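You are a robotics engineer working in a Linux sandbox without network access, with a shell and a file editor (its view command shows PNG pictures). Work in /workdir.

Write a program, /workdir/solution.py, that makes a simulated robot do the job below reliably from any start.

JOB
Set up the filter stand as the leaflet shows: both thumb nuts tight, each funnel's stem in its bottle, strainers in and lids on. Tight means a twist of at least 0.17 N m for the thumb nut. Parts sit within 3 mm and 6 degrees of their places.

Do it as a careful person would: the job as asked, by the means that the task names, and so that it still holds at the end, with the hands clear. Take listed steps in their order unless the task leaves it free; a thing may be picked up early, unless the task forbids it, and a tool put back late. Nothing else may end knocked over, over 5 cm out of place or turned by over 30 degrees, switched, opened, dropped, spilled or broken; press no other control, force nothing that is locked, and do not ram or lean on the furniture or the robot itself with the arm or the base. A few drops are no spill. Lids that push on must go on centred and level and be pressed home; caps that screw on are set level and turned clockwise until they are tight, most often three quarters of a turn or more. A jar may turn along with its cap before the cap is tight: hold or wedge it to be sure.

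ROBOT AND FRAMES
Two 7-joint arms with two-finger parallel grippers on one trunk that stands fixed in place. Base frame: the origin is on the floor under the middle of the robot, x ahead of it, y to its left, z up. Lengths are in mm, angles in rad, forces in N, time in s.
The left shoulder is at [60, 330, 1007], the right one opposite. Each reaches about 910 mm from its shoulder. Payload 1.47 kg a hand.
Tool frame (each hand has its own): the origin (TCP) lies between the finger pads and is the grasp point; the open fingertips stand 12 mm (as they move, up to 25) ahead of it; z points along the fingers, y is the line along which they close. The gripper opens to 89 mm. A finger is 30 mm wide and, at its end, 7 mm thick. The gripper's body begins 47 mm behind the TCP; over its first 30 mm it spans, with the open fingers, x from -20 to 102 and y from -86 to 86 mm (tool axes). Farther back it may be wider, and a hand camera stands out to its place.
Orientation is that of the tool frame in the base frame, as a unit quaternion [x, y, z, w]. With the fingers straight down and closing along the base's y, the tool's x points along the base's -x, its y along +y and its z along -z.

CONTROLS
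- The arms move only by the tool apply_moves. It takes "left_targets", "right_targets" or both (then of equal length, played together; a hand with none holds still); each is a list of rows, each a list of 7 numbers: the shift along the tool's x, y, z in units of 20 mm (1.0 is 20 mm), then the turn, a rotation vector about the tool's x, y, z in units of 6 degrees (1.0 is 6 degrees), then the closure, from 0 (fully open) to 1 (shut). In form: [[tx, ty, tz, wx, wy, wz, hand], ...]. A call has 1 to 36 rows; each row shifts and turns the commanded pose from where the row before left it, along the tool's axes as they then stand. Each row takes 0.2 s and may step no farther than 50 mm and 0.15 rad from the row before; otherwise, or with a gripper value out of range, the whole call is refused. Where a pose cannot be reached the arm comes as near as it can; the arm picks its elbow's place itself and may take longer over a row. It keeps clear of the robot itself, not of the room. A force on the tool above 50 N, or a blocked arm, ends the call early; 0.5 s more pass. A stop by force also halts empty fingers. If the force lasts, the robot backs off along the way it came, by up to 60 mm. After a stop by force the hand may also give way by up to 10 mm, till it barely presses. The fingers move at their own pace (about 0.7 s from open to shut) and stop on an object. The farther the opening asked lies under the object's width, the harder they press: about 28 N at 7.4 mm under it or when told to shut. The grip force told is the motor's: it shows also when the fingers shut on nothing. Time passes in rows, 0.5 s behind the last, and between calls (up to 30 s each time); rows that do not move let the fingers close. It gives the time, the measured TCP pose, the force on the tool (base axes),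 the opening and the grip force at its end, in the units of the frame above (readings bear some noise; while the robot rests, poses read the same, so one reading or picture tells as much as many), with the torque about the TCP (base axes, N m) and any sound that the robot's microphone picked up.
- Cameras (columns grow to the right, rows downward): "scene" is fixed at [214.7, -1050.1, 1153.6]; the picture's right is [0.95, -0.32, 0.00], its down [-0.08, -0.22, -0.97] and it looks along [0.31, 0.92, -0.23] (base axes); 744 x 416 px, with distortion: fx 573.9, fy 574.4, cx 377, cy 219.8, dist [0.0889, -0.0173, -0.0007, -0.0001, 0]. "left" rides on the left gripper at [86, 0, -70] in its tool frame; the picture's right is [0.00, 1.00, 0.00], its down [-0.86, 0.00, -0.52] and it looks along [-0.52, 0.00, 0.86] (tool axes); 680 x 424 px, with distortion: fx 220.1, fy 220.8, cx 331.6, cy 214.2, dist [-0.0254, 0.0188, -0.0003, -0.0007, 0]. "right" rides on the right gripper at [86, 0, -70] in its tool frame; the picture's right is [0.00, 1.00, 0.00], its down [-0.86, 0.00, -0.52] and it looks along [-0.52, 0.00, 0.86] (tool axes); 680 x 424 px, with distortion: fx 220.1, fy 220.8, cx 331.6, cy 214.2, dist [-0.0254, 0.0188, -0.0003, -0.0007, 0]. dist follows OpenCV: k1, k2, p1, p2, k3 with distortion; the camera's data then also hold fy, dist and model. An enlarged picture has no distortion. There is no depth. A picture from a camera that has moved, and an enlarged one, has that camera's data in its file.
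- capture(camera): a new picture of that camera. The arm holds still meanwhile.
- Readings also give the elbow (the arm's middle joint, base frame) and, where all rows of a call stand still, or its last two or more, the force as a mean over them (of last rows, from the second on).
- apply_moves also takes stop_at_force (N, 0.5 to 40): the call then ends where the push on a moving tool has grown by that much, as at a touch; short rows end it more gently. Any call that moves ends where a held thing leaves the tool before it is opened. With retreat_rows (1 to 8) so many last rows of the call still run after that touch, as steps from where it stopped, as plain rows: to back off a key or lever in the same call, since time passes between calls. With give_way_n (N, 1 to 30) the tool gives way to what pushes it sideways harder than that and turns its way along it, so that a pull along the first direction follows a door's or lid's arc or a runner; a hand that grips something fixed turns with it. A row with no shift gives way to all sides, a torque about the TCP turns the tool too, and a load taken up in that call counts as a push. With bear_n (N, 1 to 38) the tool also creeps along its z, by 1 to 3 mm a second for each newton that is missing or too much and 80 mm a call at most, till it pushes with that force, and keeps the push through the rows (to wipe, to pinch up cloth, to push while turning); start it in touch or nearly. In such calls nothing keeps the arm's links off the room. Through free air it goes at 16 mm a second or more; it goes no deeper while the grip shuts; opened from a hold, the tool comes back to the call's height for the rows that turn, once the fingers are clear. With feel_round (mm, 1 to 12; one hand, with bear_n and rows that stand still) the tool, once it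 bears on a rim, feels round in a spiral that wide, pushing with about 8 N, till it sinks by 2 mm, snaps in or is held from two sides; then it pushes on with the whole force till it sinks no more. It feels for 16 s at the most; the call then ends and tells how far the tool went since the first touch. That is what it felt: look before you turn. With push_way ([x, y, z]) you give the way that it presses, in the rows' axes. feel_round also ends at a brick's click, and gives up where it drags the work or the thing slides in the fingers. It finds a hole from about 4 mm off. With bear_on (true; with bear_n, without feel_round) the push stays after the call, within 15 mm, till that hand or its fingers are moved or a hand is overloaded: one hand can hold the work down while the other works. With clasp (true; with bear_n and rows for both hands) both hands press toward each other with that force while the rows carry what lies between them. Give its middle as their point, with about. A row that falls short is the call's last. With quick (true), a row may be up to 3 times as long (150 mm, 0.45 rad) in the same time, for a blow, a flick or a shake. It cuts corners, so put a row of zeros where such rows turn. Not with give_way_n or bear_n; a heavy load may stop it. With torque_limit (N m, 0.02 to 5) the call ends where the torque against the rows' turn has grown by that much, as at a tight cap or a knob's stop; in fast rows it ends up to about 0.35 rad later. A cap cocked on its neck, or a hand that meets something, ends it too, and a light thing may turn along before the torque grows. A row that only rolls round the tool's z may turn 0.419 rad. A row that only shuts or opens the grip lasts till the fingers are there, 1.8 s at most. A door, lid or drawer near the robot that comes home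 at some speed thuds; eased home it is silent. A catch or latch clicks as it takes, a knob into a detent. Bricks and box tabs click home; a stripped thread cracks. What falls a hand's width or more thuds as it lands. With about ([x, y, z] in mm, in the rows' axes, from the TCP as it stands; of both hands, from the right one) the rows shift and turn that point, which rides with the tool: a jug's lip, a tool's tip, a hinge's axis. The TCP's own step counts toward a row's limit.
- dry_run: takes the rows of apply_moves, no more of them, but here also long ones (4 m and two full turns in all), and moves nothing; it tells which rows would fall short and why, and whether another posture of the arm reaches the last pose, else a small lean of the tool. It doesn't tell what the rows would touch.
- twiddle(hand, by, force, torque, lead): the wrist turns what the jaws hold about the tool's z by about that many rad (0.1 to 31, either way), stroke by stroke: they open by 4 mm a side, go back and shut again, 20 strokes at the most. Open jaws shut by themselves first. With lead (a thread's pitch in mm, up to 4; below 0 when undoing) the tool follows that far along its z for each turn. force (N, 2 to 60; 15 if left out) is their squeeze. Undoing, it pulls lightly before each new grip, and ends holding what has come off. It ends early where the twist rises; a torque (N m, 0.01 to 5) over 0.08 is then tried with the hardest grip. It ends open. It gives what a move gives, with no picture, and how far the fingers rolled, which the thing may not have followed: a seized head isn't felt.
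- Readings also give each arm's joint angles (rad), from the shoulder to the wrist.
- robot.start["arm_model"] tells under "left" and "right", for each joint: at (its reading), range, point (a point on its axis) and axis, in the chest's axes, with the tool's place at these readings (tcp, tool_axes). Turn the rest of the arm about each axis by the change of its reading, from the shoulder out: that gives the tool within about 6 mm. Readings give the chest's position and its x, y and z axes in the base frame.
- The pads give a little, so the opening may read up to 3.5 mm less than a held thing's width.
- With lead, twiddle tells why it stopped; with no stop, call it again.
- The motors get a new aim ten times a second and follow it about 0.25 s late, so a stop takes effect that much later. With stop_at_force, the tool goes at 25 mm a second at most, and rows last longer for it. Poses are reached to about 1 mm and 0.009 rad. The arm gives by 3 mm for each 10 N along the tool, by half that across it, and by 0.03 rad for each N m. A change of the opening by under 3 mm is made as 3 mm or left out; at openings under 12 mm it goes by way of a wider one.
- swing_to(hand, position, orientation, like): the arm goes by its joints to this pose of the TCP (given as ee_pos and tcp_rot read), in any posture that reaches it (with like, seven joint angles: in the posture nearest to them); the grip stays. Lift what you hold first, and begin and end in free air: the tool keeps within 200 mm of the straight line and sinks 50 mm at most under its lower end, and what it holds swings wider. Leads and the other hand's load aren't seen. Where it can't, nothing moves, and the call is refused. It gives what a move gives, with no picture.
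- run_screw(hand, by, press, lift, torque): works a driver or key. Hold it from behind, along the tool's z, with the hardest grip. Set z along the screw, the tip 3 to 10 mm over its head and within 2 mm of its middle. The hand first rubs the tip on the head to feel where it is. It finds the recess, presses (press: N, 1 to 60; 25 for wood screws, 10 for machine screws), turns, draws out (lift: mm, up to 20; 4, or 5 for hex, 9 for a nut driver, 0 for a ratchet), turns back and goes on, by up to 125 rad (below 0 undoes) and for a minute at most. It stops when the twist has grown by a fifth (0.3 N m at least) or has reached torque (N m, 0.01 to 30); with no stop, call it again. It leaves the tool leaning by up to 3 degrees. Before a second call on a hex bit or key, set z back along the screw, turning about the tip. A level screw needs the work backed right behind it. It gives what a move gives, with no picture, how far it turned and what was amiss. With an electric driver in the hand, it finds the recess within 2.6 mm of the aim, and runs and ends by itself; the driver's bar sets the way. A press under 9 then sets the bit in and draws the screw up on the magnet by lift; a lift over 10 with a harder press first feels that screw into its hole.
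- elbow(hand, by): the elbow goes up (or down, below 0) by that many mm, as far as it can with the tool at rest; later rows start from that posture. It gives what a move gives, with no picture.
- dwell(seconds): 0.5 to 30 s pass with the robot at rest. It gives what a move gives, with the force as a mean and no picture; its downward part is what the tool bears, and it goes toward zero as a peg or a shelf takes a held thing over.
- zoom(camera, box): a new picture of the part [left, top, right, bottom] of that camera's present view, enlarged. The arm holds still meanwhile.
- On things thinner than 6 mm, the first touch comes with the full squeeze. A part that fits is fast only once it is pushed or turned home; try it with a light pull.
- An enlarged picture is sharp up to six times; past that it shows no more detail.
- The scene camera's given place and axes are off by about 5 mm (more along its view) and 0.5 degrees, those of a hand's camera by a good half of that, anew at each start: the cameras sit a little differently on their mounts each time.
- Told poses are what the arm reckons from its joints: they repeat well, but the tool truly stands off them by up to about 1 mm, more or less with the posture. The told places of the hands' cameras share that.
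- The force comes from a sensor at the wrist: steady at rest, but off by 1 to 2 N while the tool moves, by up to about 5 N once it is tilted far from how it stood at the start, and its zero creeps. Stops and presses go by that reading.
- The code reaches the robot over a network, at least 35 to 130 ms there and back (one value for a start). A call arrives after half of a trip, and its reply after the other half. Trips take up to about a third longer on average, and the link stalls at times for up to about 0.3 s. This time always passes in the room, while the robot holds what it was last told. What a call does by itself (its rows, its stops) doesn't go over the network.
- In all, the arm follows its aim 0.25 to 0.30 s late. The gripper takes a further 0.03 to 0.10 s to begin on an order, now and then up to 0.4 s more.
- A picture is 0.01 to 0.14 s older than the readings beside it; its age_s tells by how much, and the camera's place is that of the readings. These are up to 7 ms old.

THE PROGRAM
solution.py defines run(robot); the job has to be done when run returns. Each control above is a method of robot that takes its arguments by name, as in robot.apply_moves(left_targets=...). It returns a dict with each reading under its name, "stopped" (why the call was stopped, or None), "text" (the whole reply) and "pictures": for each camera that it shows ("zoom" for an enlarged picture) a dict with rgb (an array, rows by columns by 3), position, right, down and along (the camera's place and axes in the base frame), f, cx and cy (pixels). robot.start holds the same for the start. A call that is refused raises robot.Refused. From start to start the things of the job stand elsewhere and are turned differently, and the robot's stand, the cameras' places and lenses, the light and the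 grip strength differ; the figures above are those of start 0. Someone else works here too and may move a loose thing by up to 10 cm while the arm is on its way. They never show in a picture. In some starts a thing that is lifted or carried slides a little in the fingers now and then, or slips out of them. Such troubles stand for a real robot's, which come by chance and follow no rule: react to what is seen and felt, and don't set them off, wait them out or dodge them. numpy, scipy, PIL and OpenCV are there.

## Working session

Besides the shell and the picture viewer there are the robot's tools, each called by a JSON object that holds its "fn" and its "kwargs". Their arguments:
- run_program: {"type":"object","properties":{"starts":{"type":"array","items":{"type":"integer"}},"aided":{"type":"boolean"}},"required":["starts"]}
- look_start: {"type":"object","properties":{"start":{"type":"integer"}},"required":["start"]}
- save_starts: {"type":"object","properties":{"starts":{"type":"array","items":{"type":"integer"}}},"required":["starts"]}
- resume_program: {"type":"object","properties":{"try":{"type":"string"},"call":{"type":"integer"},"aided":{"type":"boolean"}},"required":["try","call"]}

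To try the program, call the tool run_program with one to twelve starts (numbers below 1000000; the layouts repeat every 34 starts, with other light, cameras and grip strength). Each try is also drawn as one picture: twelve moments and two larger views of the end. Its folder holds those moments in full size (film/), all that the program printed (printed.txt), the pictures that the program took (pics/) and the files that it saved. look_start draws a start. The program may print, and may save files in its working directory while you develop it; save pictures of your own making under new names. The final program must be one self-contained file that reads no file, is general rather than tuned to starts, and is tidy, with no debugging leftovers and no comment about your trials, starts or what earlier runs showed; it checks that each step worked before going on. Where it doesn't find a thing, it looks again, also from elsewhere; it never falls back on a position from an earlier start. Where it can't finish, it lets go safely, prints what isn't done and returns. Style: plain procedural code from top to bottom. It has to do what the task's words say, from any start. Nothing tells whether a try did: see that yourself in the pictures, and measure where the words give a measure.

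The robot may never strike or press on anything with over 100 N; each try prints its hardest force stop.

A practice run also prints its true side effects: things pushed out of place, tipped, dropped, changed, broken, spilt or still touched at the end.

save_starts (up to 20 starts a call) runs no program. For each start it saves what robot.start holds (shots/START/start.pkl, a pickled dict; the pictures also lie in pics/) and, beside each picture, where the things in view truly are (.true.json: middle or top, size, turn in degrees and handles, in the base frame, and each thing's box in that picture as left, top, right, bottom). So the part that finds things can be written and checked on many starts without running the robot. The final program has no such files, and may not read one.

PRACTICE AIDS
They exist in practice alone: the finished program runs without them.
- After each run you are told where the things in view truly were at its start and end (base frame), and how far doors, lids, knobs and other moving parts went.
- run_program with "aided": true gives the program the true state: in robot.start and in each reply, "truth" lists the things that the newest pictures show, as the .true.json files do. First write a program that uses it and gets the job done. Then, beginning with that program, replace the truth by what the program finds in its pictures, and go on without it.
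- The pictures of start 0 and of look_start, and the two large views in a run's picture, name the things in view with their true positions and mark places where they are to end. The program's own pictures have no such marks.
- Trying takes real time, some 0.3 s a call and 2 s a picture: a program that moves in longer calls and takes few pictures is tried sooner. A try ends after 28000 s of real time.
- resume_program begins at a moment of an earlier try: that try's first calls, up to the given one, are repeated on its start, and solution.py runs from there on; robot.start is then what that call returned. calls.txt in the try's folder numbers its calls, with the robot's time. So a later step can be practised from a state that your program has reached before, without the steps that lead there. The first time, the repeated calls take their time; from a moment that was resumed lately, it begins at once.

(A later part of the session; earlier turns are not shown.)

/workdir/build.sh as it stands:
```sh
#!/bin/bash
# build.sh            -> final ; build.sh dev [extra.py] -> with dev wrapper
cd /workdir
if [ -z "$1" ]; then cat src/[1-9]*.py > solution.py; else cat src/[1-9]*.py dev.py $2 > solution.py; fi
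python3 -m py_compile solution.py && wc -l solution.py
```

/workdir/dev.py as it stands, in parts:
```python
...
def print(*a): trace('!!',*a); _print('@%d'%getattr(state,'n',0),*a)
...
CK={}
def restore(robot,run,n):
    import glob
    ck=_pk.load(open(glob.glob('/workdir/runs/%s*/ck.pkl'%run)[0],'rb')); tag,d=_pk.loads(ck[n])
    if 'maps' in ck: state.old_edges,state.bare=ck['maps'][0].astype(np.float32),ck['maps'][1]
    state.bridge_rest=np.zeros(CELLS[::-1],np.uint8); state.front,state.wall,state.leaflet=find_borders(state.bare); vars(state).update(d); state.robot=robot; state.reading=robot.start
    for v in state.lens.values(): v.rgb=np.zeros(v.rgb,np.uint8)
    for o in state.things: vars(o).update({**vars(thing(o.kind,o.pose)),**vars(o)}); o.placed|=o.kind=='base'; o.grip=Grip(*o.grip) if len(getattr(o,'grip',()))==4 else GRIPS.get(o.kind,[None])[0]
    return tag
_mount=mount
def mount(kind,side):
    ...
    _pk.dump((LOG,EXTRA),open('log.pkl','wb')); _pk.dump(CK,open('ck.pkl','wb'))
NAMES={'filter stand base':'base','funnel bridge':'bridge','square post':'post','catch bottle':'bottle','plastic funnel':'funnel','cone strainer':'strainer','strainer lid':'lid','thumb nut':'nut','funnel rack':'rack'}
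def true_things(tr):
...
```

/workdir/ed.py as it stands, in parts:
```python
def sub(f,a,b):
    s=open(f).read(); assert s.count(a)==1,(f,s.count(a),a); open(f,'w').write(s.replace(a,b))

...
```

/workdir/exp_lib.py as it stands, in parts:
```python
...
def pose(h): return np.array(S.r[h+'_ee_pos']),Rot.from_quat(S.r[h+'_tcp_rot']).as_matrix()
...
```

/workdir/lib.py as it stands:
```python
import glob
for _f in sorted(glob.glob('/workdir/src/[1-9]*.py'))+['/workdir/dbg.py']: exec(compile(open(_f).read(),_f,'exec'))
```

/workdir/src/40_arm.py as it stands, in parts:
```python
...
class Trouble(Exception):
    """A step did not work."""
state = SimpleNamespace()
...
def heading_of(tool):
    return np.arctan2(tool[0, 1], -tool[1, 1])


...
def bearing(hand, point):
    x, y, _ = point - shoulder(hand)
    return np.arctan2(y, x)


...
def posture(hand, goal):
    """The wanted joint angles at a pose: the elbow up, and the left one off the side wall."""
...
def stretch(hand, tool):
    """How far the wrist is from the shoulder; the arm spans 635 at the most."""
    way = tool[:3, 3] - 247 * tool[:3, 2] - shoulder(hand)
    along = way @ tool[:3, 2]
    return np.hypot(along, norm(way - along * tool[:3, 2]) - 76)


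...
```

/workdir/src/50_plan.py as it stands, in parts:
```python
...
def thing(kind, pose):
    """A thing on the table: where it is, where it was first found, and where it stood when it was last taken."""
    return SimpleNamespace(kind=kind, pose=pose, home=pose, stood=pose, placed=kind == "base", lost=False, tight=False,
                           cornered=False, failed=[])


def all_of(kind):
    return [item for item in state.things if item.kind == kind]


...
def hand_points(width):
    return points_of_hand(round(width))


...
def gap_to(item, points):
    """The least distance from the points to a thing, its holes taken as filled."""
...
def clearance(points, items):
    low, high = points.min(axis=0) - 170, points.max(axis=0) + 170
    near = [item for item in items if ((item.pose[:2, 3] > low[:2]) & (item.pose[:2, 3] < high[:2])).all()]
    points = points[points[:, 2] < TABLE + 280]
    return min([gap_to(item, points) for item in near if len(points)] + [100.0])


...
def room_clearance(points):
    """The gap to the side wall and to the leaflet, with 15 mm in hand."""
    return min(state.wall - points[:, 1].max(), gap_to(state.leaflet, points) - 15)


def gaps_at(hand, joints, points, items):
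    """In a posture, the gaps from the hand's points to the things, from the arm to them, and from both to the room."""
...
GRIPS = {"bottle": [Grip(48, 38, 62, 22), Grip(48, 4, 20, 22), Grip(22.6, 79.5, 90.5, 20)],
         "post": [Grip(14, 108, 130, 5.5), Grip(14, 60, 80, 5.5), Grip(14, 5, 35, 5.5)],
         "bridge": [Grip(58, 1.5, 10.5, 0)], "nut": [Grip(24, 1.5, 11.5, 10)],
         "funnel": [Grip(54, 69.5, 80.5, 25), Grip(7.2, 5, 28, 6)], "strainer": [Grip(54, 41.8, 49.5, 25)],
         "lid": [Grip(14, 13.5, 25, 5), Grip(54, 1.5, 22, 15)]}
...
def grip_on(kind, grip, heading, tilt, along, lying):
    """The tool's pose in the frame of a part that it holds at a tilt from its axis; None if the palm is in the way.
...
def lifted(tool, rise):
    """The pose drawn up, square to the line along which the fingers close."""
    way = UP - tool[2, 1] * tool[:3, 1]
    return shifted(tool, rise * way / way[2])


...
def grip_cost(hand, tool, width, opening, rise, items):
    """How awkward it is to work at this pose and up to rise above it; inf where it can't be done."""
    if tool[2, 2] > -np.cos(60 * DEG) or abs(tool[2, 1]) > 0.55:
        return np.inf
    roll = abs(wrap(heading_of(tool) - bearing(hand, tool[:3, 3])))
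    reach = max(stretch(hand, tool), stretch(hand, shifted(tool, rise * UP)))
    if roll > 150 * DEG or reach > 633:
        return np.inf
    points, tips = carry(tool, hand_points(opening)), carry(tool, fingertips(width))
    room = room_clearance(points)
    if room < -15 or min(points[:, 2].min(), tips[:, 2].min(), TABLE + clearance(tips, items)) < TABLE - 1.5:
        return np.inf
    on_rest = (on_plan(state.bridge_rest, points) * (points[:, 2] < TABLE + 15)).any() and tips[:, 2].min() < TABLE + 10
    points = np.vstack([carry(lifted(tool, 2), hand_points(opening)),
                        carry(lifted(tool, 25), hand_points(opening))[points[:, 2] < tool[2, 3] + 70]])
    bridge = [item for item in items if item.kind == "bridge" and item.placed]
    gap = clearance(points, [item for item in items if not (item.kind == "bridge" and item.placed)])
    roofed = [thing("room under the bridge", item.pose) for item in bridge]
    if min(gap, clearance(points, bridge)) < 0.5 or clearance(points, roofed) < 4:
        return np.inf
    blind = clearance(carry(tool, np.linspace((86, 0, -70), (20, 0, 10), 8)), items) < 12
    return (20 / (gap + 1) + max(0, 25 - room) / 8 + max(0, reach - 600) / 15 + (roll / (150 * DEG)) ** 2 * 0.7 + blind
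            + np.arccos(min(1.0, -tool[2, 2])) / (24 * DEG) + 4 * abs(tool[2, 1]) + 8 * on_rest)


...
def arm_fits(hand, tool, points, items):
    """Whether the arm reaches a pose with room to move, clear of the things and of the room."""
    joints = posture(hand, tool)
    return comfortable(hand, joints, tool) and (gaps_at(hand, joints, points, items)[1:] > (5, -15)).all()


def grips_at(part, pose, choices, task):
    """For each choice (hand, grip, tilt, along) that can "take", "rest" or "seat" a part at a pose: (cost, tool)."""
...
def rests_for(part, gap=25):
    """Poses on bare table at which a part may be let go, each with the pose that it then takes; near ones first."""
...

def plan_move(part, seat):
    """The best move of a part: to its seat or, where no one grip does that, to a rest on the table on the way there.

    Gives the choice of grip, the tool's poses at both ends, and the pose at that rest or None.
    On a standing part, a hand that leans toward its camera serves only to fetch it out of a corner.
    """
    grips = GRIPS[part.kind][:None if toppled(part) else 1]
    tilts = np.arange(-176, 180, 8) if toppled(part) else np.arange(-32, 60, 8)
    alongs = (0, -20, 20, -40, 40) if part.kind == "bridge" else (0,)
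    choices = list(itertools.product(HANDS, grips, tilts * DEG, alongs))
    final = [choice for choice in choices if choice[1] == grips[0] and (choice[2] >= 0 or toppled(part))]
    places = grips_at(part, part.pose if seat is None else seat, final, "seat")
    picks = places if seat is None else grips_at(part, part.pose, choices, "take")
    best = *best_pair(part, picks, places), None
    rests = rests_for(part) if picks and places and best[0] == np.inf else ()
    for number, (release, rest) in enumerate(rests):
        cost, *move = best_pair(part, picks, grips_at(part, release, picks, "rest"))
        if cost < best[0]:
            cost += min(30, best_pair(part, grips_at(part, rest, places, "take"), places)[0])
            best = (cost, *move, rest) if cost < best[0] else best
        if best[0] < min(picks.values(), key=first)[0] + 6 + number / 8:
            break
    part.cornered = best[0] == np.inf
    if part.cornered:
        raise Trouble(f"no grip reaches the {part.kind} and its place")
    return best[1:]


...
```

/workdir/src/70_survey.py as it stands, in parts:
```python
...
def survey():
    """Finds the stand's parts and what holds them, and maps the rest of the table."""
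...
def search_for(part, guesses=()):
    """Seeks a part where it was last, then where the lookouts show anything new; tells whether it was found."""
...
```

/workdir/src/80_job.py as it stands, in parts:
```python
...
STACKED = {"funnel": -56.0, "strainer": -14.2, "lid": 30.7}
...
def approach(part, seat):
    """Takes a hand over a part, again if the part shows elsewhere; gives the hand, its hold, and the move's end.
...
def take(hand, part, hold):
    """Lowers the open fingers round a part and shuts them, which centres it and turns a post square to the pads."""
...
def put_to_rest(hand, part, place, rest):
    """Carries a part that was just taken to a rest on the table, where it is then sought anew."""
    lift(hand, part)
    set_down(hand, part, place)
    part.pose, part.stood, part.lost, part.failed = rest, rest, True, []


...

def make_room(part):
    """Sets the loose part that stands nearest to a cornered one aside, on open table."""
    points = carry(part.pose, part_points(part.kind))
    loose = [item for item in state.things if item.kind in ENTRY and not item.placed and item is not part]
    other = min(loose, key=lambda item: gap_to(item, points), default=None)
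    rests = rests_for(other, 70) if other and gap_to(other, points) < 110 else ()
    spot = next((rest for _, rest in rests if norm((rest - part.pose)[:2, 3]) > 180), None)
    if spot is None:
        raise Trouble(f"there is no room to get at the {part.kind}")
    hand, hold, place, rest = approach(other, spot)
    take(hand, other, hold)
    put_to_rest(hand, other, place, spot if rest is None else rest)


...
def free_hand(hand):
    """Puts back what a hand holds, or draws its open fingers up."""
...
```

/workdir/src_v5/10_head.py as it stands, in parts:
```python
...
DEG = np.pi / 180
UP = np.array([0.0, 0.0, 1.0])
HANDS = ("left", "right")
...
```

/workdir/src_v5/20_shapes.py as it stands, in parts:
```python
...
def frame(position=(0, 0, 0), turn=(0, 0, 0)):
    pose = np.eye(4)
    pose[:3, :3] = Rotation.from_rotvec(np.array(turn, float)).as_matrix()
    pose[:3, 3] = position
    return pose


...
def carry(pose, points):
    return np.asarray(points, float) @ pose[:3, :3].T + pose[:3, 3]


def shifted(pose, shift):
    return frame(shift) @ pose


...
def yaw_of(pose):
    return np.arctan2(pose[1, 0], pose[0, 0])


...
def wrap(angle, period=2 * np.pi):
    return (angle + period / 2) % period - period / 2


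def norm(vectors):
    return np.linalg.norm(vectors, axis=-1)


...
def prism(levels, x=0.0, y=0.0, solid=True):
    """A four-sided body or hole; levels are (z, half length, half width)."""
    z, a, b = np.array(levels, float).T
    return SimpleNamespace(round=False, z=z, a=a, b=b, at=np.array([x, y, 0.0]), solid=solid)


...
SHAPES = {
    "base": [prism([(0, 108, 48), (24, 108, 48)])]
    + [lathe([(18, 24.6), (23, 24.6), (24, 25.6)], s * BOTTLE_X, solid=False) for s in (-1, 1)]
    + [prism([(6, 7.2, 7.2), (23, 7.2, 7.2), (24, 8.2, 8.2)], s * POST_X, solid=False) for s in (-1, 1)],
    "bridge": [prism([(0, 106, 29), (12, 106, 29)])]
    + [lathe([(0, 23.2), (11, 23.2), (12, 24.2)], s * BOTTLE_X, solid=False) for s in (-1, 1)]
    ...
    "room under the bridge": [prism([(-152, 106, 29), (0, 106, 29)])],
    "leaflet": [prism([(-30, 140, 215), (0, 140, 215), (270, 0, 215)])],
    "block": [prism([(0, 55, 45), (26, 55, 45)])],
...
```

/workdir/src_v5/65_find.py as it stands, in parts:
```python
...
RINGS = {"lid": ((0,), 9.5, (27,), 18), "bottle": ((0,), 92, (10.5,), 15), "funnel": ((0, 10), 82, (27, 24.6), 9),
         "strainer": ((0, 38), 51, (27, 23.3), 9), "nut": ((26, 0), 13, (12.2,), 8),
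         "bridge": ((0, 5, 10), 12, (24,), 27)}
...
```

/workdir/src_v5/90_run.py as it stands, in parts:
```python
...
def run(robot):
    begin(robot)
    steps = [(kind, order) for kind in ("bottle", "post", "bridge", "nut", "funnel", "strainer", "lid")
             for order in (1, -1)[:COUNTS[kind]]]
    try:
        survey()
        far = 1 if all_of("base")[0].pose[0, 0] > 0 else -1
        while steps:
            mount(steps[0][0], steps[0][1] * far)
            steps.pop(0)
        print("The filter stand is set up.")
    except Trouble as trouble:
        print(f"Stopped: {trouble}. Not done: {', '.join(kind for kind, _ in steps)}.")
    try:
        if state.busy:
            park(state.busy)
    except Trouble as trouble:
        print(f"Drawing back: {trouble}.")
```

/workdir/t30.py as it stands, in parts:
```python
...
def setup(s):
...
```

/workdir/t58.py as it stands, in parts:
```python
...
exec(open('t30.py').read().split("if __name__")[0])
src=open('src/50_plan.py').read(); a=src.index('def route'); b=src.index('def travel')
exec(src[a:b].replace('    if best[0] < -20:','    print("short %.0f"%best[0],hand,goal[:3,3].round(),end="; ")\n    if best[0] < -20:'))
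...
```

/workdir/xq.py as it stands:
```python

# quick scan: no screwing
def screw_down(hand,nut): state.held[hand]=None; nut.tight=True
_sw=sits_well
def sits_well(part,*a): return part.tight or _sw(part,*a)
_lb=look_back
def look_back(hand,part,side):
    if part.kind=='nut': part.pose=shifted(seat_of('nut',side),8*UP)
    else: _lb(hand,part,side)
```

View /workdir/runs/063_start212/film.png

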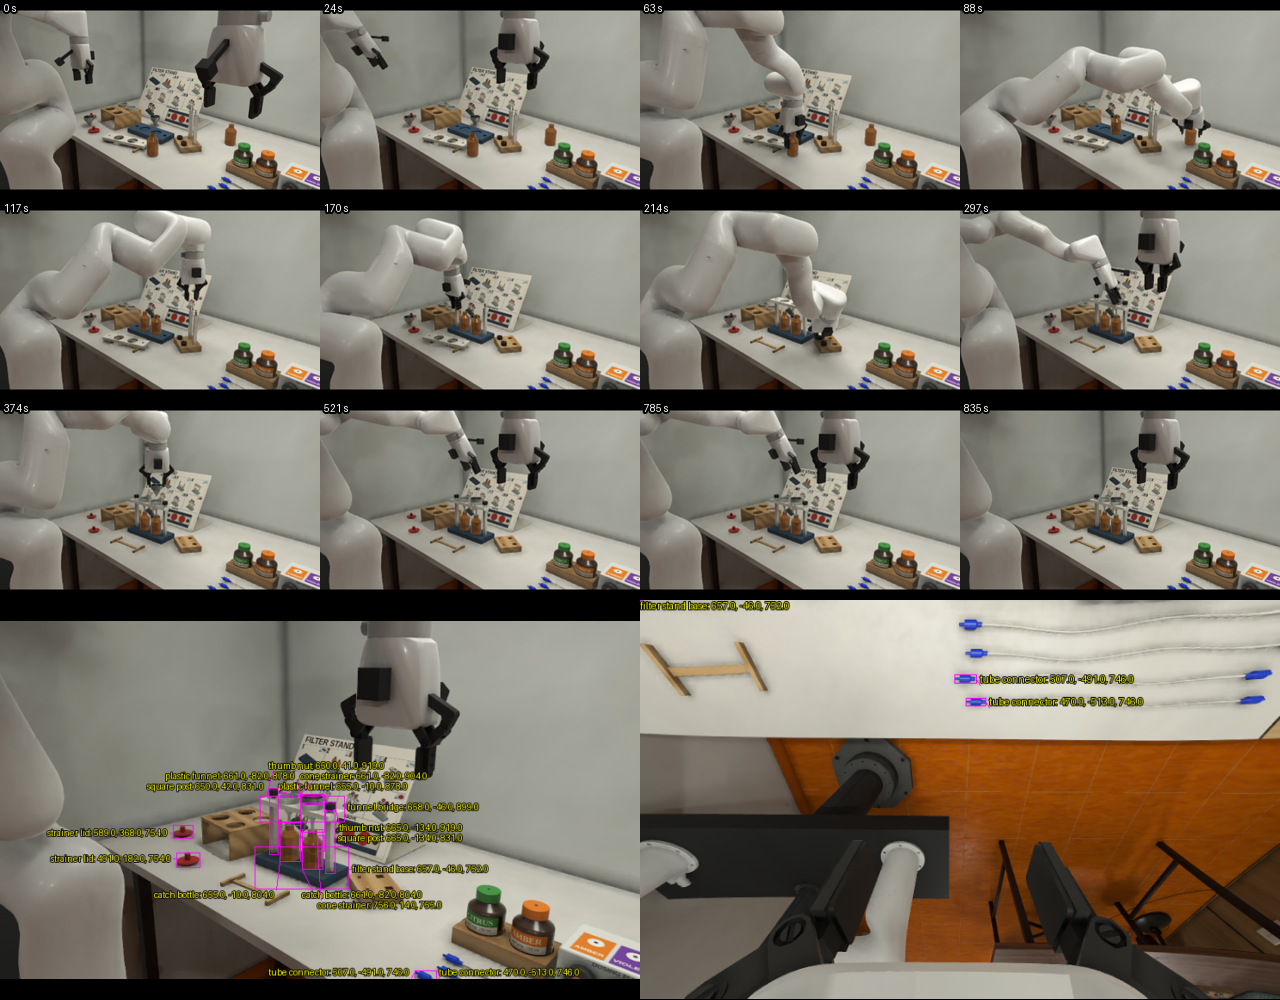

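```bash
cd /workdir && cat > t70.py <<'E'
from lib import *
import sys,pickle,glob,collections
src=open('dev.py').read(); exec(src[src.index('def restore'):src.index('_mount=mount')].replace('_pk','pickle'))
print(restore(SimpleNamespace(start={}),'063_start212',237))
part=[s for s in all_of('strainer') if s.pose[0,3]>700][0]
print(part.pose[:3,3],state.leaflet.pose[:3,3],yaw_of(state.leaflet.pose)/DEG,[(o.kind,o.pose[:3,3].round()) for o in state.things])
items=[o for o in state.things if o is not part]; g=GRIPS['strainer'][0]
for hand in HANDS:
  for tilt in np.arange(-32,60,4):
    best=None
    for h in np.arange(0,360,2.5):
        hold=grip_on('strainer',g,h*DEG,tilt*DEG,0,False)
        if hold is None: continue
        tool=part.pose@hold
        roll=abs(wrap(heading_of(tool)-bearing(hand,tool[:3,3]))); reach=max(stretch(hand,tool),stretch(hand,shifted(tool,18*UP)))
        pts=carry(tool,hand_points(70)); room=room_clearance(pts)
        P=np.vstack([carry(lifted(tool,2),hand_points(70)),carry(lifted(tool,25),hand_points(70))[pts[:,2]<tool[2,3]+70]])
        gaps=sorted((round(clearance(P,[o]),1),o.kind) for o in items)[:2]
        roofed=clearance(P,[thing('room under the bridge',all_of('bridge')[0].pose)])
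        m=min(633-reach,room+15,gaps[0][0]-.5,roofed-4,150-roll/DEG)
        if best is None or m>best[0]: best=(round(m,1),h,'reach',round(reach),'room',round(room),gaps,'roof',round(roofed,1),'roll',round(roll/DEG),arm_fits(hand,tool,hand_points(70),items),gaps_at(hand,posture(hand,tool),hand_points(70),items).round())
    if best and best[0]>-12: print(hand,tilt,best)
E
python3 t70.py; grep -n " grip.*from \[7[56]" runs/053_start178/trace.txt runs/*start144/trace.txt
```

```text
('mount', 'strainer', -1)
[759.09440307  27.42225419 740.        ] [949.91471578  42.88592954 740.        ] 2.0 [('base', array([658., -45., 740.])), ('rack', array([657., 186., 740.])), ('bridge', array([657., -45., 892.])), ('lid', array([587., 369., 740.])), ('lid', array([490., 183., 740.])), ('bottle', array([656.,  -9., 758.])), ('bottle', array([661., -80., 758.])), ('strainer', array([759.,  27., 740.])), ('strainer', array([514., 264., 740.])), ('funnel', array([661., -81., 836.])), ('funnel', array([654.,  -8., 836.])), ('nut', array([ 665., -132.,  904.])), ('nut', array([650.,  43., 904.])), ('block', array([ 685., -248.,  740.])), ('post', array([ 665., -132.,  746.])), ('post', array([650.,  43., 746.]))]
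left -32 (np.float64(-5.6), np.float64(92.5), 'reach', 639, 'room', 10, [(np.float64(-2.3), 'rack'), (np.float64(3.9), 'bridge')], 'roof', np.float64(3.4), 'roll', 116, np.True_, array([-2., 50., 10.]))
left -28 (np.float64(-6.7), np.float64(95.0), 'reach', 639, 'room', 13, [(np.float64(-6.2), 'rack'), (np.float64(2.6), 'bridge')], 'roof', np.float64(2.6), 'roll', 118, np.True_, array([-6., 50., 13.]))
left -24 (np.float64(-5.2), np.float64(100.0), 'reach', 636, 'room', 17, [(np.float64(-1.2), 'bridge'), (np.float64(-0.1), 'rack')], 'roof', np.float64(-1.2), 'roll', 123, np.True_, array([-2., 50., 17.]))
left -20 (np.float64(-7.6), np.float64(105.0), 'reach', 638, 'room', 19, [(np.float64(-3.6), 'bridge'), (np.float64(7.7), 'rack')], 'roof', np.float64(-3.6), 'roll', 128, np.True_, array([ 6., 50., 19.]))
left -16 (np.float64(-9.0), np.float64(112.5), 'reach', 640, 'room', 17, [(np.float64(-3.3), 'bridge'), (np.float64(11.1), 'funnel')], 'roof', np.float64(-5.0), 'roll', 136, np.True_, array([ 2., 50., 17.]))
left -12 (np.float64(-8.3), np.float64(132.5), 'reach', 641, 'room', 19, [(np.float64(-4.0), 'bridge'), (np.float64(11.6), 'nut')], 'roof', np.float64(-4.3), 'roll', 156, np.True_, array([-5., 50., 19.]))
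left 12 (np.float64(-3.7), np.float64(340.0), 'reach', 637, 'room', 18, [(np.float64(-1.9), 'bridge'), (np.float64(-1.9), 'funnel')], 'roof', np.float64(0.7), 'roll', 3, np.True_, array([-2., 50., 18.]))
left 16 (np.float64(-6.3), np.float64(5.0), 'reach', 629, 'room', 29, [(np.float64(-2.5), 'funnel'), (np.float64(-1.6), 'bridge')], 'roof', np.float64(-2.3), 'roll', 28, np.True_, array([-0., 36., 29.]))
left 20 (np.float64(-7.6), np.float64(285.0), 'reach', 638, 'room', 19, [(np.float64(-3.6), 'bridge'), (np.float64(13.8), 'funnel')], 'roof', np.float64(-3.6), 'roll', 52, np.True_, array([ 7., 50., 19.]))
left 24 (np.float64(-5.2), np.float64(280.0), 'reach', 636, 'room', 17, [(np.float64(-1.2), 'bridge'), (np.float64(18.0), 'nut')], 'roof', np.float64(-1.2), 'roll', 57, np.True_, array([ 8., 50., 17.]))
left 28 (np.float64(-3.2), np.float64(277.5), 'reach', 634, 'room', 15, [(np.float64(0.8), 'bridge'), (np.float64(21.7), 'nut')], 'roof', np.float64(0.8), 'roll', 59, np.True_, array([ 9., 50., 15.]))
left 32 (np.float64(-1.4), np.float64(275.0), 'reach', 633, 'room', 12, [(np.float64(2.7), 'bridge'), (np.float64(21.5), 'nut')], 'roof', np.float64(2.6), 'roll', 62, np.True_, array([11., 50., 12.]))
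left 36 (np.float64(-1.4), np.float64(275.0), 'reach', 629, 'room', 11, [(np.float64(2.6), 'bridge'), (np.float64(21.0), 'rack')], 'roof', np.float64(2.6), 'roll', 62, np.True_, array([13., 50., 11.]))
left 40 (np.float64(-0.3), np.float64(272.5), 'reach', 631, 'room', 7, [(np.float64(4.2), 'bridge'), (np.float64(15.4), 'rack')], 'roof', np.float64(3.7), 'roll', 64, np.True_, array([13., 50.,  7.]))
left 44 (np.float64(-0.2), np.float64(272.5), 'reach', 629, 'room', 6, [(np.float64(4.9), 'bridge'), (np.float64(9.5), 'rack')], 'roof', np.float64(3.8), 'roll', 64, np.True_, array([ 8., 50.,  6.]))
left 48 (np.float64(-0.1), np.float64(272.5), 'reach', 626, 'room', 4, [(np.float64(4.3), 'rack'), (np.float64(6.8), 'bridge')], 'roof', np.float64(3.9), 'roll', 64, np.True_, array([ 3., 50.,  4.]))
left 52 (np.float64(-1.1), np.float64(270.0), 'reach', 633, 'room', 1, [(np.float64(-0.6), 'rack'), (np.float64(13.2), 'bridge')], 'roof', np.float64(5.4), 'roll', 67, np.True_, array([-3., 50.,  1.]))
left 56 (np.float64(-3.2), np.float64(275.0), 'reach', 616, 'room', 3, [(np.float64(-2.7), 'rack'), (np.float64(14.2), 'bridge')], 'roof', np.float64(2.7), 'roll', 62, np.True_, array([-3., 50.,  3.]))
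right -32 (np.float64(-11.3), np.float64(262.5), 'reach', 644, 'room', 17, [(np.float64(-3.9), 'funnel'), (np.float64(-3.4), 'bridge')], 'roof', np.float64(-7.3), 'roll', 124, np.True_, array([-5., 16., 17.]))
right 16 (np.float64(-10.6), np.float64(27.5), 'reach', 644, 'room', 28, [(np.float64(-5.5), 'bridge'), (np.float64(-2.5), 'funnel')], 'roof', np.float64(-4.4), 'roll', 0, np.True_, array([-3., 36., 28.]))
right 20 (np.float64(-11.6), np.float64(5.0), 'reach', 634, 'room', 38, [(np.float64(-5.8), 'bridge'), (np.float64(-4.0), 'funnel')], 'roof', np.float64(-7.6), 'roll', 22, np.True_, array([-6., 29., 38.]))
right 32 (np.float64(-11.3), np.float64(82.5), 'reach', 644, 'room', 17, [(np.float64(-3.9), 'funnel'), (np.float64(-3.4), 'bridge')], 'roof', np.float64(-7.3), 'roll', 56, np.True_, array([-5., 16., 17.]))
right 36 (np.float64(-10.3), np.float64(85.0), 'reach', 643, 'room', 14, [(np.float64(-3.3), 'bridge'), (np.float64(-0.3), 'funnel')], 'roof', np.float64(-6.2), 'roll', 58, np.True_, array([-1.,  9., 14.]))
right 40 (np.float64(-10.9), np.float64(85.0), 'reach', 639, 'room', 13, [(np.float64(-4.1), 'bridge'), (np.float64(-0.1), 'funnel')], 'roof', np.float64(-6.9), 'roll', 58, np.False_, array([-2.,  2., 13.]))
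right 44 (np.float64(-8.9), np.float64(87.5), 'reach', 641, 'room', 9, [(np.float64(-2.1), 'bridge'), (np.float64(4.7), 'funnel')], 'roof', np.float64(-4.9), 'roll', 61, np.False_, array([-1., -0.,  9.]))
right 48 (np.float64(-9.4), np.float64(87.5), 'reach', 638, 'room', 8, [(np.float64(-3.0), 'bridge'), (np.float64(4.6), 'funnel')], 'roof', np.float64(-5.4), 'roll', 61, np.False_, array([-2., -3.,  8.]))
right 52 (np.float64(-9.7), np.float64(87.5), 'reach', 636, 'room', 6, [(np.float64(-2.8), 'bridge'), (np.float64(2.9), 'bottle')], 'roof', np.float64(-5.7), 'roll', 61, np.False_, array([-3., -2.,  6.]))
right 56 (np.float64(-10.0), np.float64(90.0), 'reach', 643, 'room', 2, [(np.float64(2.5), 'bridge'), (np.float64(6.3), 'bottle')], 'roof', np.float64(-3.0), 'roll', 63, np.False_, array([3., 3., 2.]))
runs/053_start178/trace.txt:638: grip left w 54 tilt 32 along 0 head -80 -41 from [760.46  25.39 740.  ] r[0. 0. 0.] rest None 1.3s
runs/039_start144/trace.txt:2: grip left w 54 tilt 40 along 0 head -85 -40 from [760.84  25.07 740.12] r[-0.02 -0.06 -0.  ] rest None 1.3s
```

```bash
cd /workdir && python3 - <<'E'
from ed import sub
sub('src/20_shapes.py','''    "leaflet": [''','''    "room for the stand": [prism([(0, 112, 35), (180, 112, 35)]), prism([(0, 69, 35), (210, 69, 35)])],
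    "leaflet": [''')
sub('src/50_plan.py','''    roofed = [thing("room under the bridge", item.pose) for item in bridge]
    if min(gap, clearance(points, bridge)) < 0.5 or clearance(points, roofed) < 4:
        return np.inf
''','''    roofed = clearance(points, [thing("room under the bridge", item.pose) for item in bridge])
    if min(gap, clearance(points, bridge), roofed - 1) < 0.5:
        return np.inf
''')
sub('src/50_plan.py','''4 * abs(tool[2, 1]) + 8 * on_rest)''','''4 * abs(tool[2, 1]) + 8 * on_rest + 3 * max(0, 4 - roofed))''')
sub('src/50_plan.py','''def plan_move(part, seat):''','''def spare_places(part):
    """Where a part may wait upright: a funnel or a strainer in a free hole of the rack, any other on open table."""
    if part.kind not in ("funnel", "strainer"):
        return (rest for _, rest in rests_for(part, 70))
    foot = max(RINGS[part.kind][0]) * UP
    holes = [rack.pose @ frame(hole.at + foot) for rack in all_of("rack") for hole in SHAPES["rack"][1:]]
    return (pose for pose in holes if all(norm((item.pose - pose)[:2, 3]) > 25 for item in state.things))


def hemmed_in(part, pose):
    """Whether no grip will reach a part at this pose once the stand is up."""
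    things, stand = state.things, thing("room for the stand", all_of("base")[0].pose)
    if gap_to(stand, pose[None, :3, 3]) > 150:
        return False
    state.things = [stand] + [item for item in things if item.kind not in ("bottle", "post", "bridge")]
    choices = list(itertools.product(HANDS, GRIPS[part.kind][:1], np.arange(0, 50, 8) * DEG, [0]))
    picks = grips_at(part, pose, choices, "take")
    state.things = things
    return not picks


def plan_move(part, seat):''')
sub('src/80_job.py','''def make_room(part):''','''def set_aside(part, spot):
    hand, hold, place, rest = approach(part, spot)
    take(hand, part, hold)
    put_to_rest(hand, part, place, spot if rest is None else rest)


def clear_the_way():
    """Sets aside each part that the finished stand would hem in."""
    for part in (item for item in state.things if item.kind in ("nut", *STACKED) and hemmed_in(item, item.pose)):
        spot = next((pose for pose in spare_places(part) if not hemmed_in(part, pose)), None)
        try:
            if spot is not None:
                set_aside(part, spot)
        except Trouble as trouble:
            print(f"Setting a {part.kind} aside: {trouble}.")
            free_hand(state.busy)
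        if part.lost and not search_for(part):
            raise Trouble("a part is missing")


def make_room(part):''')
sub('src/80_job.py','''    hand, hold, place, rest = approach(other, spot)
    take(hand, other, hold)
    put_to_rest(hand, other, place, spot if rest is None else rest)
''','''    set_aside(other, spot)
''')
sub('src/90_run.py','''        survey()
''','''        survey()
        clear_the_way()
''')
E
cat > t71.py <<'E'
exec(open('t30.py').read().split("if __name__")[0])
for s in range(34):
    setup(s); out=[]; t=time.time()
    if not all_of('rack'): out.append('(no rack in truth)')
    for p in state.things:
        if p.kind in ('nut',*STACKED) and hemmed_in(p,p.pose):
            spot=next((pose for pose in spare_places(p) if not hemmed_in(p,pose)),None)
            try: pl=plan_move(p,spot); pl=(pl[0][0],round(pl[0][2]/DEG),pl[3] is not None) if spot is not None else None
            except Trouble as e: pl=e
            out.append((p.kind,p.pose[:3,3].round(),spot is not None and spot[:3,3].round(),pl))
    print(s,out,'%.0fs'%(time.time()-t),flush=True)
E
python3 t71.py
```

```text
0 [] 2s
1 [] 3s
2 ['(no rack in truth)'] 1s
3 [] 2s
4 [] 2s
5 [] 3s
6 ['(no rack in truth)'] 2s
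7 [] 2s
8 ['(no rack in truth)', ('strainer', array([761.,  26., 740.]), False, None)] 3s
9 ['(no rack in truth)'] 0s
10 [] 4s
11 [] 1s
12 ['(no rack in truth)'] 2s
13 ['(no rack in truth)'] 2s
14 [] 4s
15 ['(no rack in truth)'] 2s
16 [] 2s
17 [] 2s
18 [] 2s
19 [] 3s
20 [] 3s
21 [] 2s
22 ['(no rack in truth)'] 1s
23 [] 3s
24 ['(no rack in truth)'] 1s
25 ['(no rack in truth)', ('funnel', array([760.,  43., 740.]), False, None)] 1s
26 [] 3s
27 [] 0s
28 ['(no rack in truth)'] 3s
29 [] 0s
30 [] 2s
31 [] 3s
32 ['(no rack in truth)'] 3s
33 [] 3s
```

```bash
cd /workdir; ./build.sh && python3 lint.py; ./build.sh dev xq.py
```

```text
1989 solution.py
long 879 121             + np.arccos(min(1.0, -tool[2, 2])) / (24 * DEG) 
2095 solution.py
```

{"fn": "run_program", "kwargs": {"starts": [212,229,213,214,215,216]}}

```text
start 212: the program ran to its end; ended at 732 s after 488 calls; force stops 0; side effects: none; picture: runs/064_start212/film.png
truly, at the start (base frame, mm): filter stand base middle [657.0, -46.0, 752.0], turned -85.0 degrees; funnel bridge middle [519.0, -34.0, 756.0], turned -71.0 degrees; square post middle [720.0, -236.0, 831.0], turned -123.0 degrees; catch bottle middle [533.0, -191.0, 786.0], turned 74.0 degrees; plastic funnel middle [703.0, 221.0, 791.0], turned -97.0 degrees; cone strainer middle [516.0, 264.0, 765.0], turned -105.0 degrees; strainer lid middle [491.0, 182.0, 754.0], turned 167.0 degrees; square post middle [687.0, -286.0, 831.0], turned -123.0 degrees; catch bottle middle [846.0, -363.0, 786.0], turned 129.0 degrees; plastic funnel middle [694.0, 141.0, 791.0], turned -97.0 degrees; cone strainer middle [761.0, 26.0, 765.0], turned 81.0 degrees; strainer lid middle [589.0, 368.0, 754.0], turned 124.0 degrees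; thumb nut middle [681.0, -210.0, 772.0], turned -123.0 degrees; thumb nut middle [648.0, -260.0, 772.0], turned -123.0 degrees; funnel rack middle [659.0, 186.0, 779.0], turned -97.0 degrees; bridge rest middle [512.0, -53.0, 745.0], turned -85.0 degrees
truly, at the end (base frame, mm): filter stand base middle [657.0, -46.0, 752.0], turned -85.0 degrees; funnel bridge middle [658.0, -45.0, 899.0], turned -85.0 degrees; square post middle [665.0, -134.0, 831.0], turned -176.0 degrees; catch bottle middle [661.0, -82.0, 804.0], turned 9.0 degrees; plastic funnel middle [655.0, -9.0, 878.0], turned -157.0 degrees; cone strainer middle [655.0, -9.0, 904.0], turned -139.0 degrees; strainer lid middle [662.0, -81.0, 938.0], turned 130.0 degrees; square post middle [650.0, 42.0, 831.0], turned -85.0 degrees; catch bottle middle [655.0, -10.0, 804.0], turned 53.0 degrees; plastic funnel middle [661.0, -81.0, 878.0], turned -136.0 degrees; cone strainer middle [661.0, -81.0, 904.0], turned -26.0 degrees; strainer lid middle [655.0, -9.0, 938.0], turned 105.0 degrees; thumb nut middle [665.0, -134.0, 919.0], turned -117.0 degrees; thumb nut middle [650.0, 42.0, 919.0], turned -43.0 degrees; tube connector middle [470.0, -513.0, 746.0], turned 180.0 degrees; tube connector middle [507.0, -491.0, 746.0], turned 180.0 degrees
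@71 found strainer [614. 151. 845.] lean 178
@269 found strainer [615. 151. 845.] lean 178
@274 With a strainer: the strainer is not where it was seen.
@282 found strainer [615. 151. 845.] lean 177
@291 With a strainer: the strainer is not where it was seen.
@306 found strainer [614. 151. 844.] lean 178
@342 found strainer [546. 380. 757.] lean 58
@484 The filter stand is set up.

start 229: the program ran to its end; ended at 624 s after 452 calls; force stops 0; side effects: none; picture: runs/064_start229/film.png
truly, at the start (base frame, mm): filter stand base middle [647.0, -42.0, 752.0], turned -94.0 degrees; funnel bridge middle [494.0, -68.0, 756.0], turned -101.0 degrees; square post middle [722.0, -227.0, 831.0], turned -110.0 degrees; catch bottle middle [495.0, -371.0, 786.0], turned -37.0 degrees; plastic funnel middle [651.0, 224.0, 791.0], turned -87.0 degrees; cone strainer middle [783.0, 125.0, 765.0], turned -15.0 degrees; strainer lid middle [476.0, 240.0, 754.0], turned -100.0 degrees; square post middle [702.0, -283.0, 831.0], turned -110.0 degrees; catch bottle middle [782.0, -105.0, 786.0], turned 139.0 degrees; plastic funnel middle [760.0, 43.0, 781.0], turned -16.0 degrees; cone strainer middle [463.0, 123.0, 765.0], turned -142.0 degrees; strainer lid middle [468.0, 347.0, 754.0], turned -134.0 degrees; thumb nut middle [678.0, -211.0, 772.0], turned -110.0 degrees; thumb nut middle [657.0, -267.0, 772.0], turned -110.0 degrees; bridge rest middle [494.0, -68.0, 745.0], turned -101.0 degrees; funnel rack middle [613.0, 182.0, 779.0], turned -87.0 degrees
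truly, at the end (base frame, mm): filter stand base middle [647.0, -42.0, 752.0], turned -94.0 degrees; funnel bridge middle [647.0, -42.0, 899.0], turned -94.0 degrees; square post middle [654.0, 46.0, 831.0], turned -94.0 degrees; catch bottle middle [645.0, -77.0, 804.0], turned 24.0 degrees; plastic funnel middle [644.0, -78.0, 878.0], turned -140.0 degrees; cone strainer middle [650.0, -6.0, 904.0], turned -54.0 degrees; strainer lid middle [650.0, -6.0, 938.0], turned -114.0 degrees; square post middle [641.0, -129.0, 831.0], turned -4.0 degrees; catch bottle middle [651.0, -6.0, 804.0], turned 180.0 degrees; plastic funnel middle [649.0, -6.0, 878.0], turned -88.0 degrees; cone strainer middle [644.0, -78.0, 904.0], turned -124.0 degrees; strainer lid middle [644.0, -78.0, 938.0], turned -140.0 degrees; thumb nut middle [654.0, 46.0, 919.0], turned -103.0 degrees; thumb nut middle [641.0, -129.0, 919.0], turned -56.0 degrees; tube connector middle [470.0, -513.0, 746.0], turned 180.0 degrees; tube connector middle [507.0, -491.0, 746.0], turned 180.0 degrees
@70 found funnel [656. 141. 793.] lean 0
@448 The filter stand is set up.

start 213: the program ran to its end; ended at 518 s after 371 calls; force stops 0; side effects: none; picture: runs/064_start213/film.png
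truly, at the start (base frame, mm): filter stand base middle [597.0, -3.0, 752.0], turned 111.0 degrees; funnel bridge middle [436.0, 42.0, 755.0], turned -101.0 degrees; square post middle [668.0, -254.0, 831.0], turned -105.0 degrees; catch bottle middle [533.0, -273.0, 786.0], turned -171.0 degrees; plastic funnel middle [772.0, 138.0, 781.0], turned -170.0 degrees; cone strainer middle [437.0, 417.0, 765.0], turned 10.0 degrees; strainer lid middle [487.0, 258.0, 754.0], turned -89.0 degrees; square post middle [653.0, -312.0, 831.0], turned -105.0 degrees; catch bottle middle [448.0, -199.0, 786.0], turned -41.0 degrees; plastic funnel middle [741.0, 419.0, 781.0], turned -171.0 degrees; cone strainer middle [516.0, 399.0, 765.0], turned 172.0 degrees; strainer lid middle [379.0, 265.0, 754.0], turned -13.0 degrees; thumb nut middle [623.0, -241.0, 772.0], turned -105.0 degrees; thumb nut middle [607.0, -299.0, 772.0], turned -105.0 degrees; bridge rest middle [449.0, -5.0, 745.0], turned -86.0 degrees; post block middle [639.0, -277.0, 756.0], turned -105.0 degrees
truly, at the end (base frame, mm): filter stand base middle [597.0, -3.0, 752.0], turned 111.0 degrees; funnel bridge middle [598.0, -3.0, 899.0], turned -69.0 degrees; square post middle [629.0, -85.0, 831.0], turned -159.0 degrees; catch bottle middle [584.0, 32.0, 804.0], turned -86.0 degrees; plastic funnel middle [612.0, -37.0, 878.0], turned -179.0 degrees; cone strainer middle [586.0, 31.0, 904.0], turned -12.0 degrees; strainer lid middle [612.0, -37.0, 938.0], turned -127.0 degrees; square post middle [566.0, 79.0, 831.0], turned 21.0 degrees; catch bottle middle [611.0, -36.0, 804.0], turned -24.0 degrees; plastic funnel middle [585.0, 31.0, 878.0], turned 75.0 degrees; cone strainer middle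 [612.0, -36.0, 904.0], turned 173.0 degrees; strainer lid middle [587.0, 31.0, 938.0], turned 22.0 degrees; thumb nut middle [629.0, -85.0, 919.0], turned -52.0 degrees; thumb nut middle [566.0, 79.0, 919.0], turned -36.0 degrees; tube connector middle [420.0, -463.0, 746.0], turned 180.0 degrees; tube connector middle [457.0, -441.0, 746.0], turned 180.0 degrees
@367 The filter stand is set up.

start 214: the program ran to its end; ended at 676 s after 503 calls; force stops 0; side effects: none; picture: runs/064_start214/film.png
truly, at the start (base frame, mm): filter stand base middle [617.0, 200.0, 752.0], turned 176.0 degrees; funnel bridge middle [422.0, 21.0, 755.0], turned -83.0 degrees; square post middle [665.0, -75.0, 831.0], turned -52.0 degrees; catch bottle middle [703.0, 73.0, 786.0], turned -146.0 degrees; plastic funnel middle [783.0, 375.0, 781.0], turned 132.0 degrees; cone strainer middle [572.0, 534.0, 765.0], turned 134.0 degrees; strainer lid middle [457.0, 367.0, 754.0], turned 73.0 degrees; square post middle [702.0, -122.0, 831.0], turned -52.0 degrees; catch bottle middle [499.0, -169.0, 786.0], turned 8.0 degrees; plastic funnel middle [556.0, 64.0, 781.0], turned -27.0 degrees; cone strainer middle [567.0, 324.0, 803.0], turned -87.0 degrees; strainer lid middle [425.0, 278.0, 754.0], turned -98.0 degrees; thumb nut middle [628.0, -104.0, 772.0], turned -52.0 degrees; thumb nut middle [665.0, -151.0, 772.0], turned -52.0 degrees; bridge rest middle [450.0, 100.0, 745.0], turned -90.0 degrees; post block middle [667.0, -112.0, 756.0], turned -52.0 degrees
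truly, at the end (base frame, mm): filter stand base middle [617.0, 200.0, 752.0], turned 176.0 degrees; funnel bridge middle [618.0, 200.0, 899.0], turned -5.0 degrees; square post middle [705.0, 193.0, 831.0], turned -4.0 degrees; catch bottle middle [653.0, 197.0, 804.0], turned -95.0 degrees; plastic funnel middle [584.0, 202.0, 878.0], turned 128.0 degrees; cone strainer middle [584.0, 202.0, 904.0], turned 179.0 degrees; strainer lid middle [583.0, 203.0, 938.0], turned 24.0 degrees; square post middle [529.0, 207.0, 831.0], turned -4.0 degrees; catch bottle middle [582.0, 203.0, 804.0], turned 53.0 degrees; plastic funnel middle [653.0, 197.0, 878.0], turned 40.0 degrees; cone strainer middle [654.0, 197.0, 904.0], turned -106.0 degrees; strainer lid middle [654.0, 197.0, 938.0], turned -48.0 degrees; thumb nut middle [705.0, 193.0, 919.0], turned 33.0 degrees; thumb nut middle [529.0, 207.0, 919.0], turned 34.0 degrees; tube connector middle [420.0, -363.0, 746.0], turned 180.0 degrees; amber feed bottle middle [625.0, -435.0, 795.0], turned -90.0 degrees
@412 With a strainer: the strainer is out of the fingers.
@420 found strainer [583. 199. 906.] lean 0
@499 The filter stand is set up.

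start 215: the program ran to its end; ended at 517 s after 373 calls; force stops 0; side effects: none; picture: runs/064_start215/film.png
truly, at the start (base frame, mm): filter stand base middle [574.0, -29.0, 752.0], turned -76.0 degrees; funnel bridge middle [434.0, -4.0, 756.0], turned -80.0 degrees; square post middle [683.0, -205.0, 831.0], turned -102.0 degrees; catch bottle middle [552.0, -230.0, 786.0], turned 1.0 degrees; plastic funnel middle [647.0, 284.0, 791.0], turned -88.0 degrees; cone strainer middle [542.0, 426.0, 765.0], turned 1.0 degrees; strainer lid middle [478.0, 331.0, 754.0], turned -169.0 degrees; square post middle [670.0, -264.0, 831.0], turned -102.0 degrees; catch bottle middle [434.0, -212.0, 786.0], turned 64.0 degrees; plastic funnel middle [715.0, 102.0, 781.0], turned -7.0 degrees; cone strainer middle [705.0, -29.0, 765.0], turned 169.0 degrees; strainer lid middle [415.0, 248.0, 754.0], turned 107.0 degrees; thumb nut middle [637.0, -195.0, 772.0], turned -102.0 degrees; thumb nut middle [624.0, -254.0, 772.0], turned -102.0 degrees; funnel rack middle [608.0, 243.0, 779.0], turned -88.0 degrees; bridge rest middle [434.0, -4.0, 745.0], turned -80.0 degrees
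truly, at the end (base frame, mm): filter stand base middle [574.0, -29.0, 752.0], turned -76.0 degrees; funnel bridge middle [574.0, -29.0, 899.0], turned -76.0 degrees; square post middle [595.0, -115.0, 831.0], turned -166.0 degrees; catch bottle middle [584.0, -64.0, 804.0], turned -5.0 degrees; plastic funnel middle [565.0, 6.0, 878.0], turned -158.0 degrees; cone strainer middle [565.0, 6.0, 904.0], turned -65.0 degrees; strainer lid middle [565.0, 5.0, 938.0], turned 145.0 degrees; square post middle [552.0, 56.0, 831.0], turned 14.0 degrees; catch bottle middle [565.0, 6.0, 804.0], turned 159.0 degrees; plastic funnel middle [582.0, -63.0, 878.0], turned -23.0 degrees; cone strainer middle [582.0, -64.0, 904.0], turned -151.0 degrees; strainer lid middle [582.0, -64.0, 938.0], turned 46.0 degrees; thumb nut middle [595.0, -115.0, 919.0], turned -54.0 degrees; thumb nut middle [552.0, 56.0, 919.0], turned -37.0 degrees; tube connector middle [420.0, -463.0, 746.0], turned 180.0 degrees; tube connector middle [457.0, -441.0, 746.0], turned 180.0 degrees
@369 The filter stand is set up.

start 216: the program ran to its end; ended at 529 s after 389 calls; force stops 0; side effects: none; picture: runs/064_start216/film.png
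truly, at the start (base frame, mm): filter stand base middle [714.0, -12.0, 752.0], turned -107.0 degrees; funnel bridge middle [508.0, -176.0, 746.0], turned -150.0 degrees; square post middle [736.0, -219.0, 831.0], turned -93.0 degrees; catch bottle middle [555.0, -406.0, 786.0], turned 131.0 degrees; plastic funnel middle [655.0, 386.0, 781.0], turned 35.0 degrees; cone strainer middle [611.0, 239.0, 803.0], turned -90.0 degrees; strainer lid middle [520.0, 269.0, 754.0], turned 166.0 degrees; square post middle [733.0, -279.0, 831.0], turned -93.0 degrees; catch bottle middle [683.0, -364.0, 786.0], turned 89.0 degrees; plastic funnel middle [691.0, 160.0, 791.0], turned -90.0 degrees; cone strainer middle [531.0, 374.0, 765.0], turned -179.0 degrees; strainer lid middle [468.0, 107.0, 754.0], turned -25.0 degrees; thumb nut middle [690.0, -217.0, 772.0], turned -93.0 degrees; thumb nut middle [686.0, -277.0, 772.0], turned -93.0 degrees; bridge rest middle [500.0, -50.0, 745.0], turned -90.0 degrees; funnel rack middle [651.0, 199.0, 779.0], turned -90.0 degrees
truly, at the end (base frame, mm): filter stand base middle [714.0, -12.0, 752.0], turned -107.0 degrees; funnel bridge middle [714.0, -13.0, 899.0], turned -107.0 degrees; square post middle [740.0, 72.0, 831.0], turned -17.0 degrees; catch bottle middle [704.0, -47.0, 804.0], turned -176.0 degrees; plastic funnel middle [703.0, -46.0, 878.0], turned -83.0 degrees; cone strainer middle [725.0, 22.0, 904.0], turned -125.0 degrees; strainer lid middle [704.0, -47.0, 938.0], turned 172.0 degrees; square post middle [687.0, -96.0, 831.0], turned -17.0 degrees; catch bottle middle [725.0, 22.0, 804.0], turned 102.0 degrees; plastic funnel middle [726.0, 22.0, 878.0], turned -41.0 degrees; cone strainer middle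 [703.0, -47.0, 904.0], turned 74.0 degrees; strainer lid middle [725.0, 21.0, 938.0], turned -62.0 degrees; thumb nut middle [740.0, 72.0, 919.0], turned 16.0 degrees; thumb nut middle [687.0, -96.0, 919.0], turned -24.0 degrees; tube connector middle [470.0, -513.0, 746.0], turned 180.0 degrees; tube connector middle [507.0, -491.0, 746.0], turned 180.0 degrees
@388 The filter stand is set up.
```

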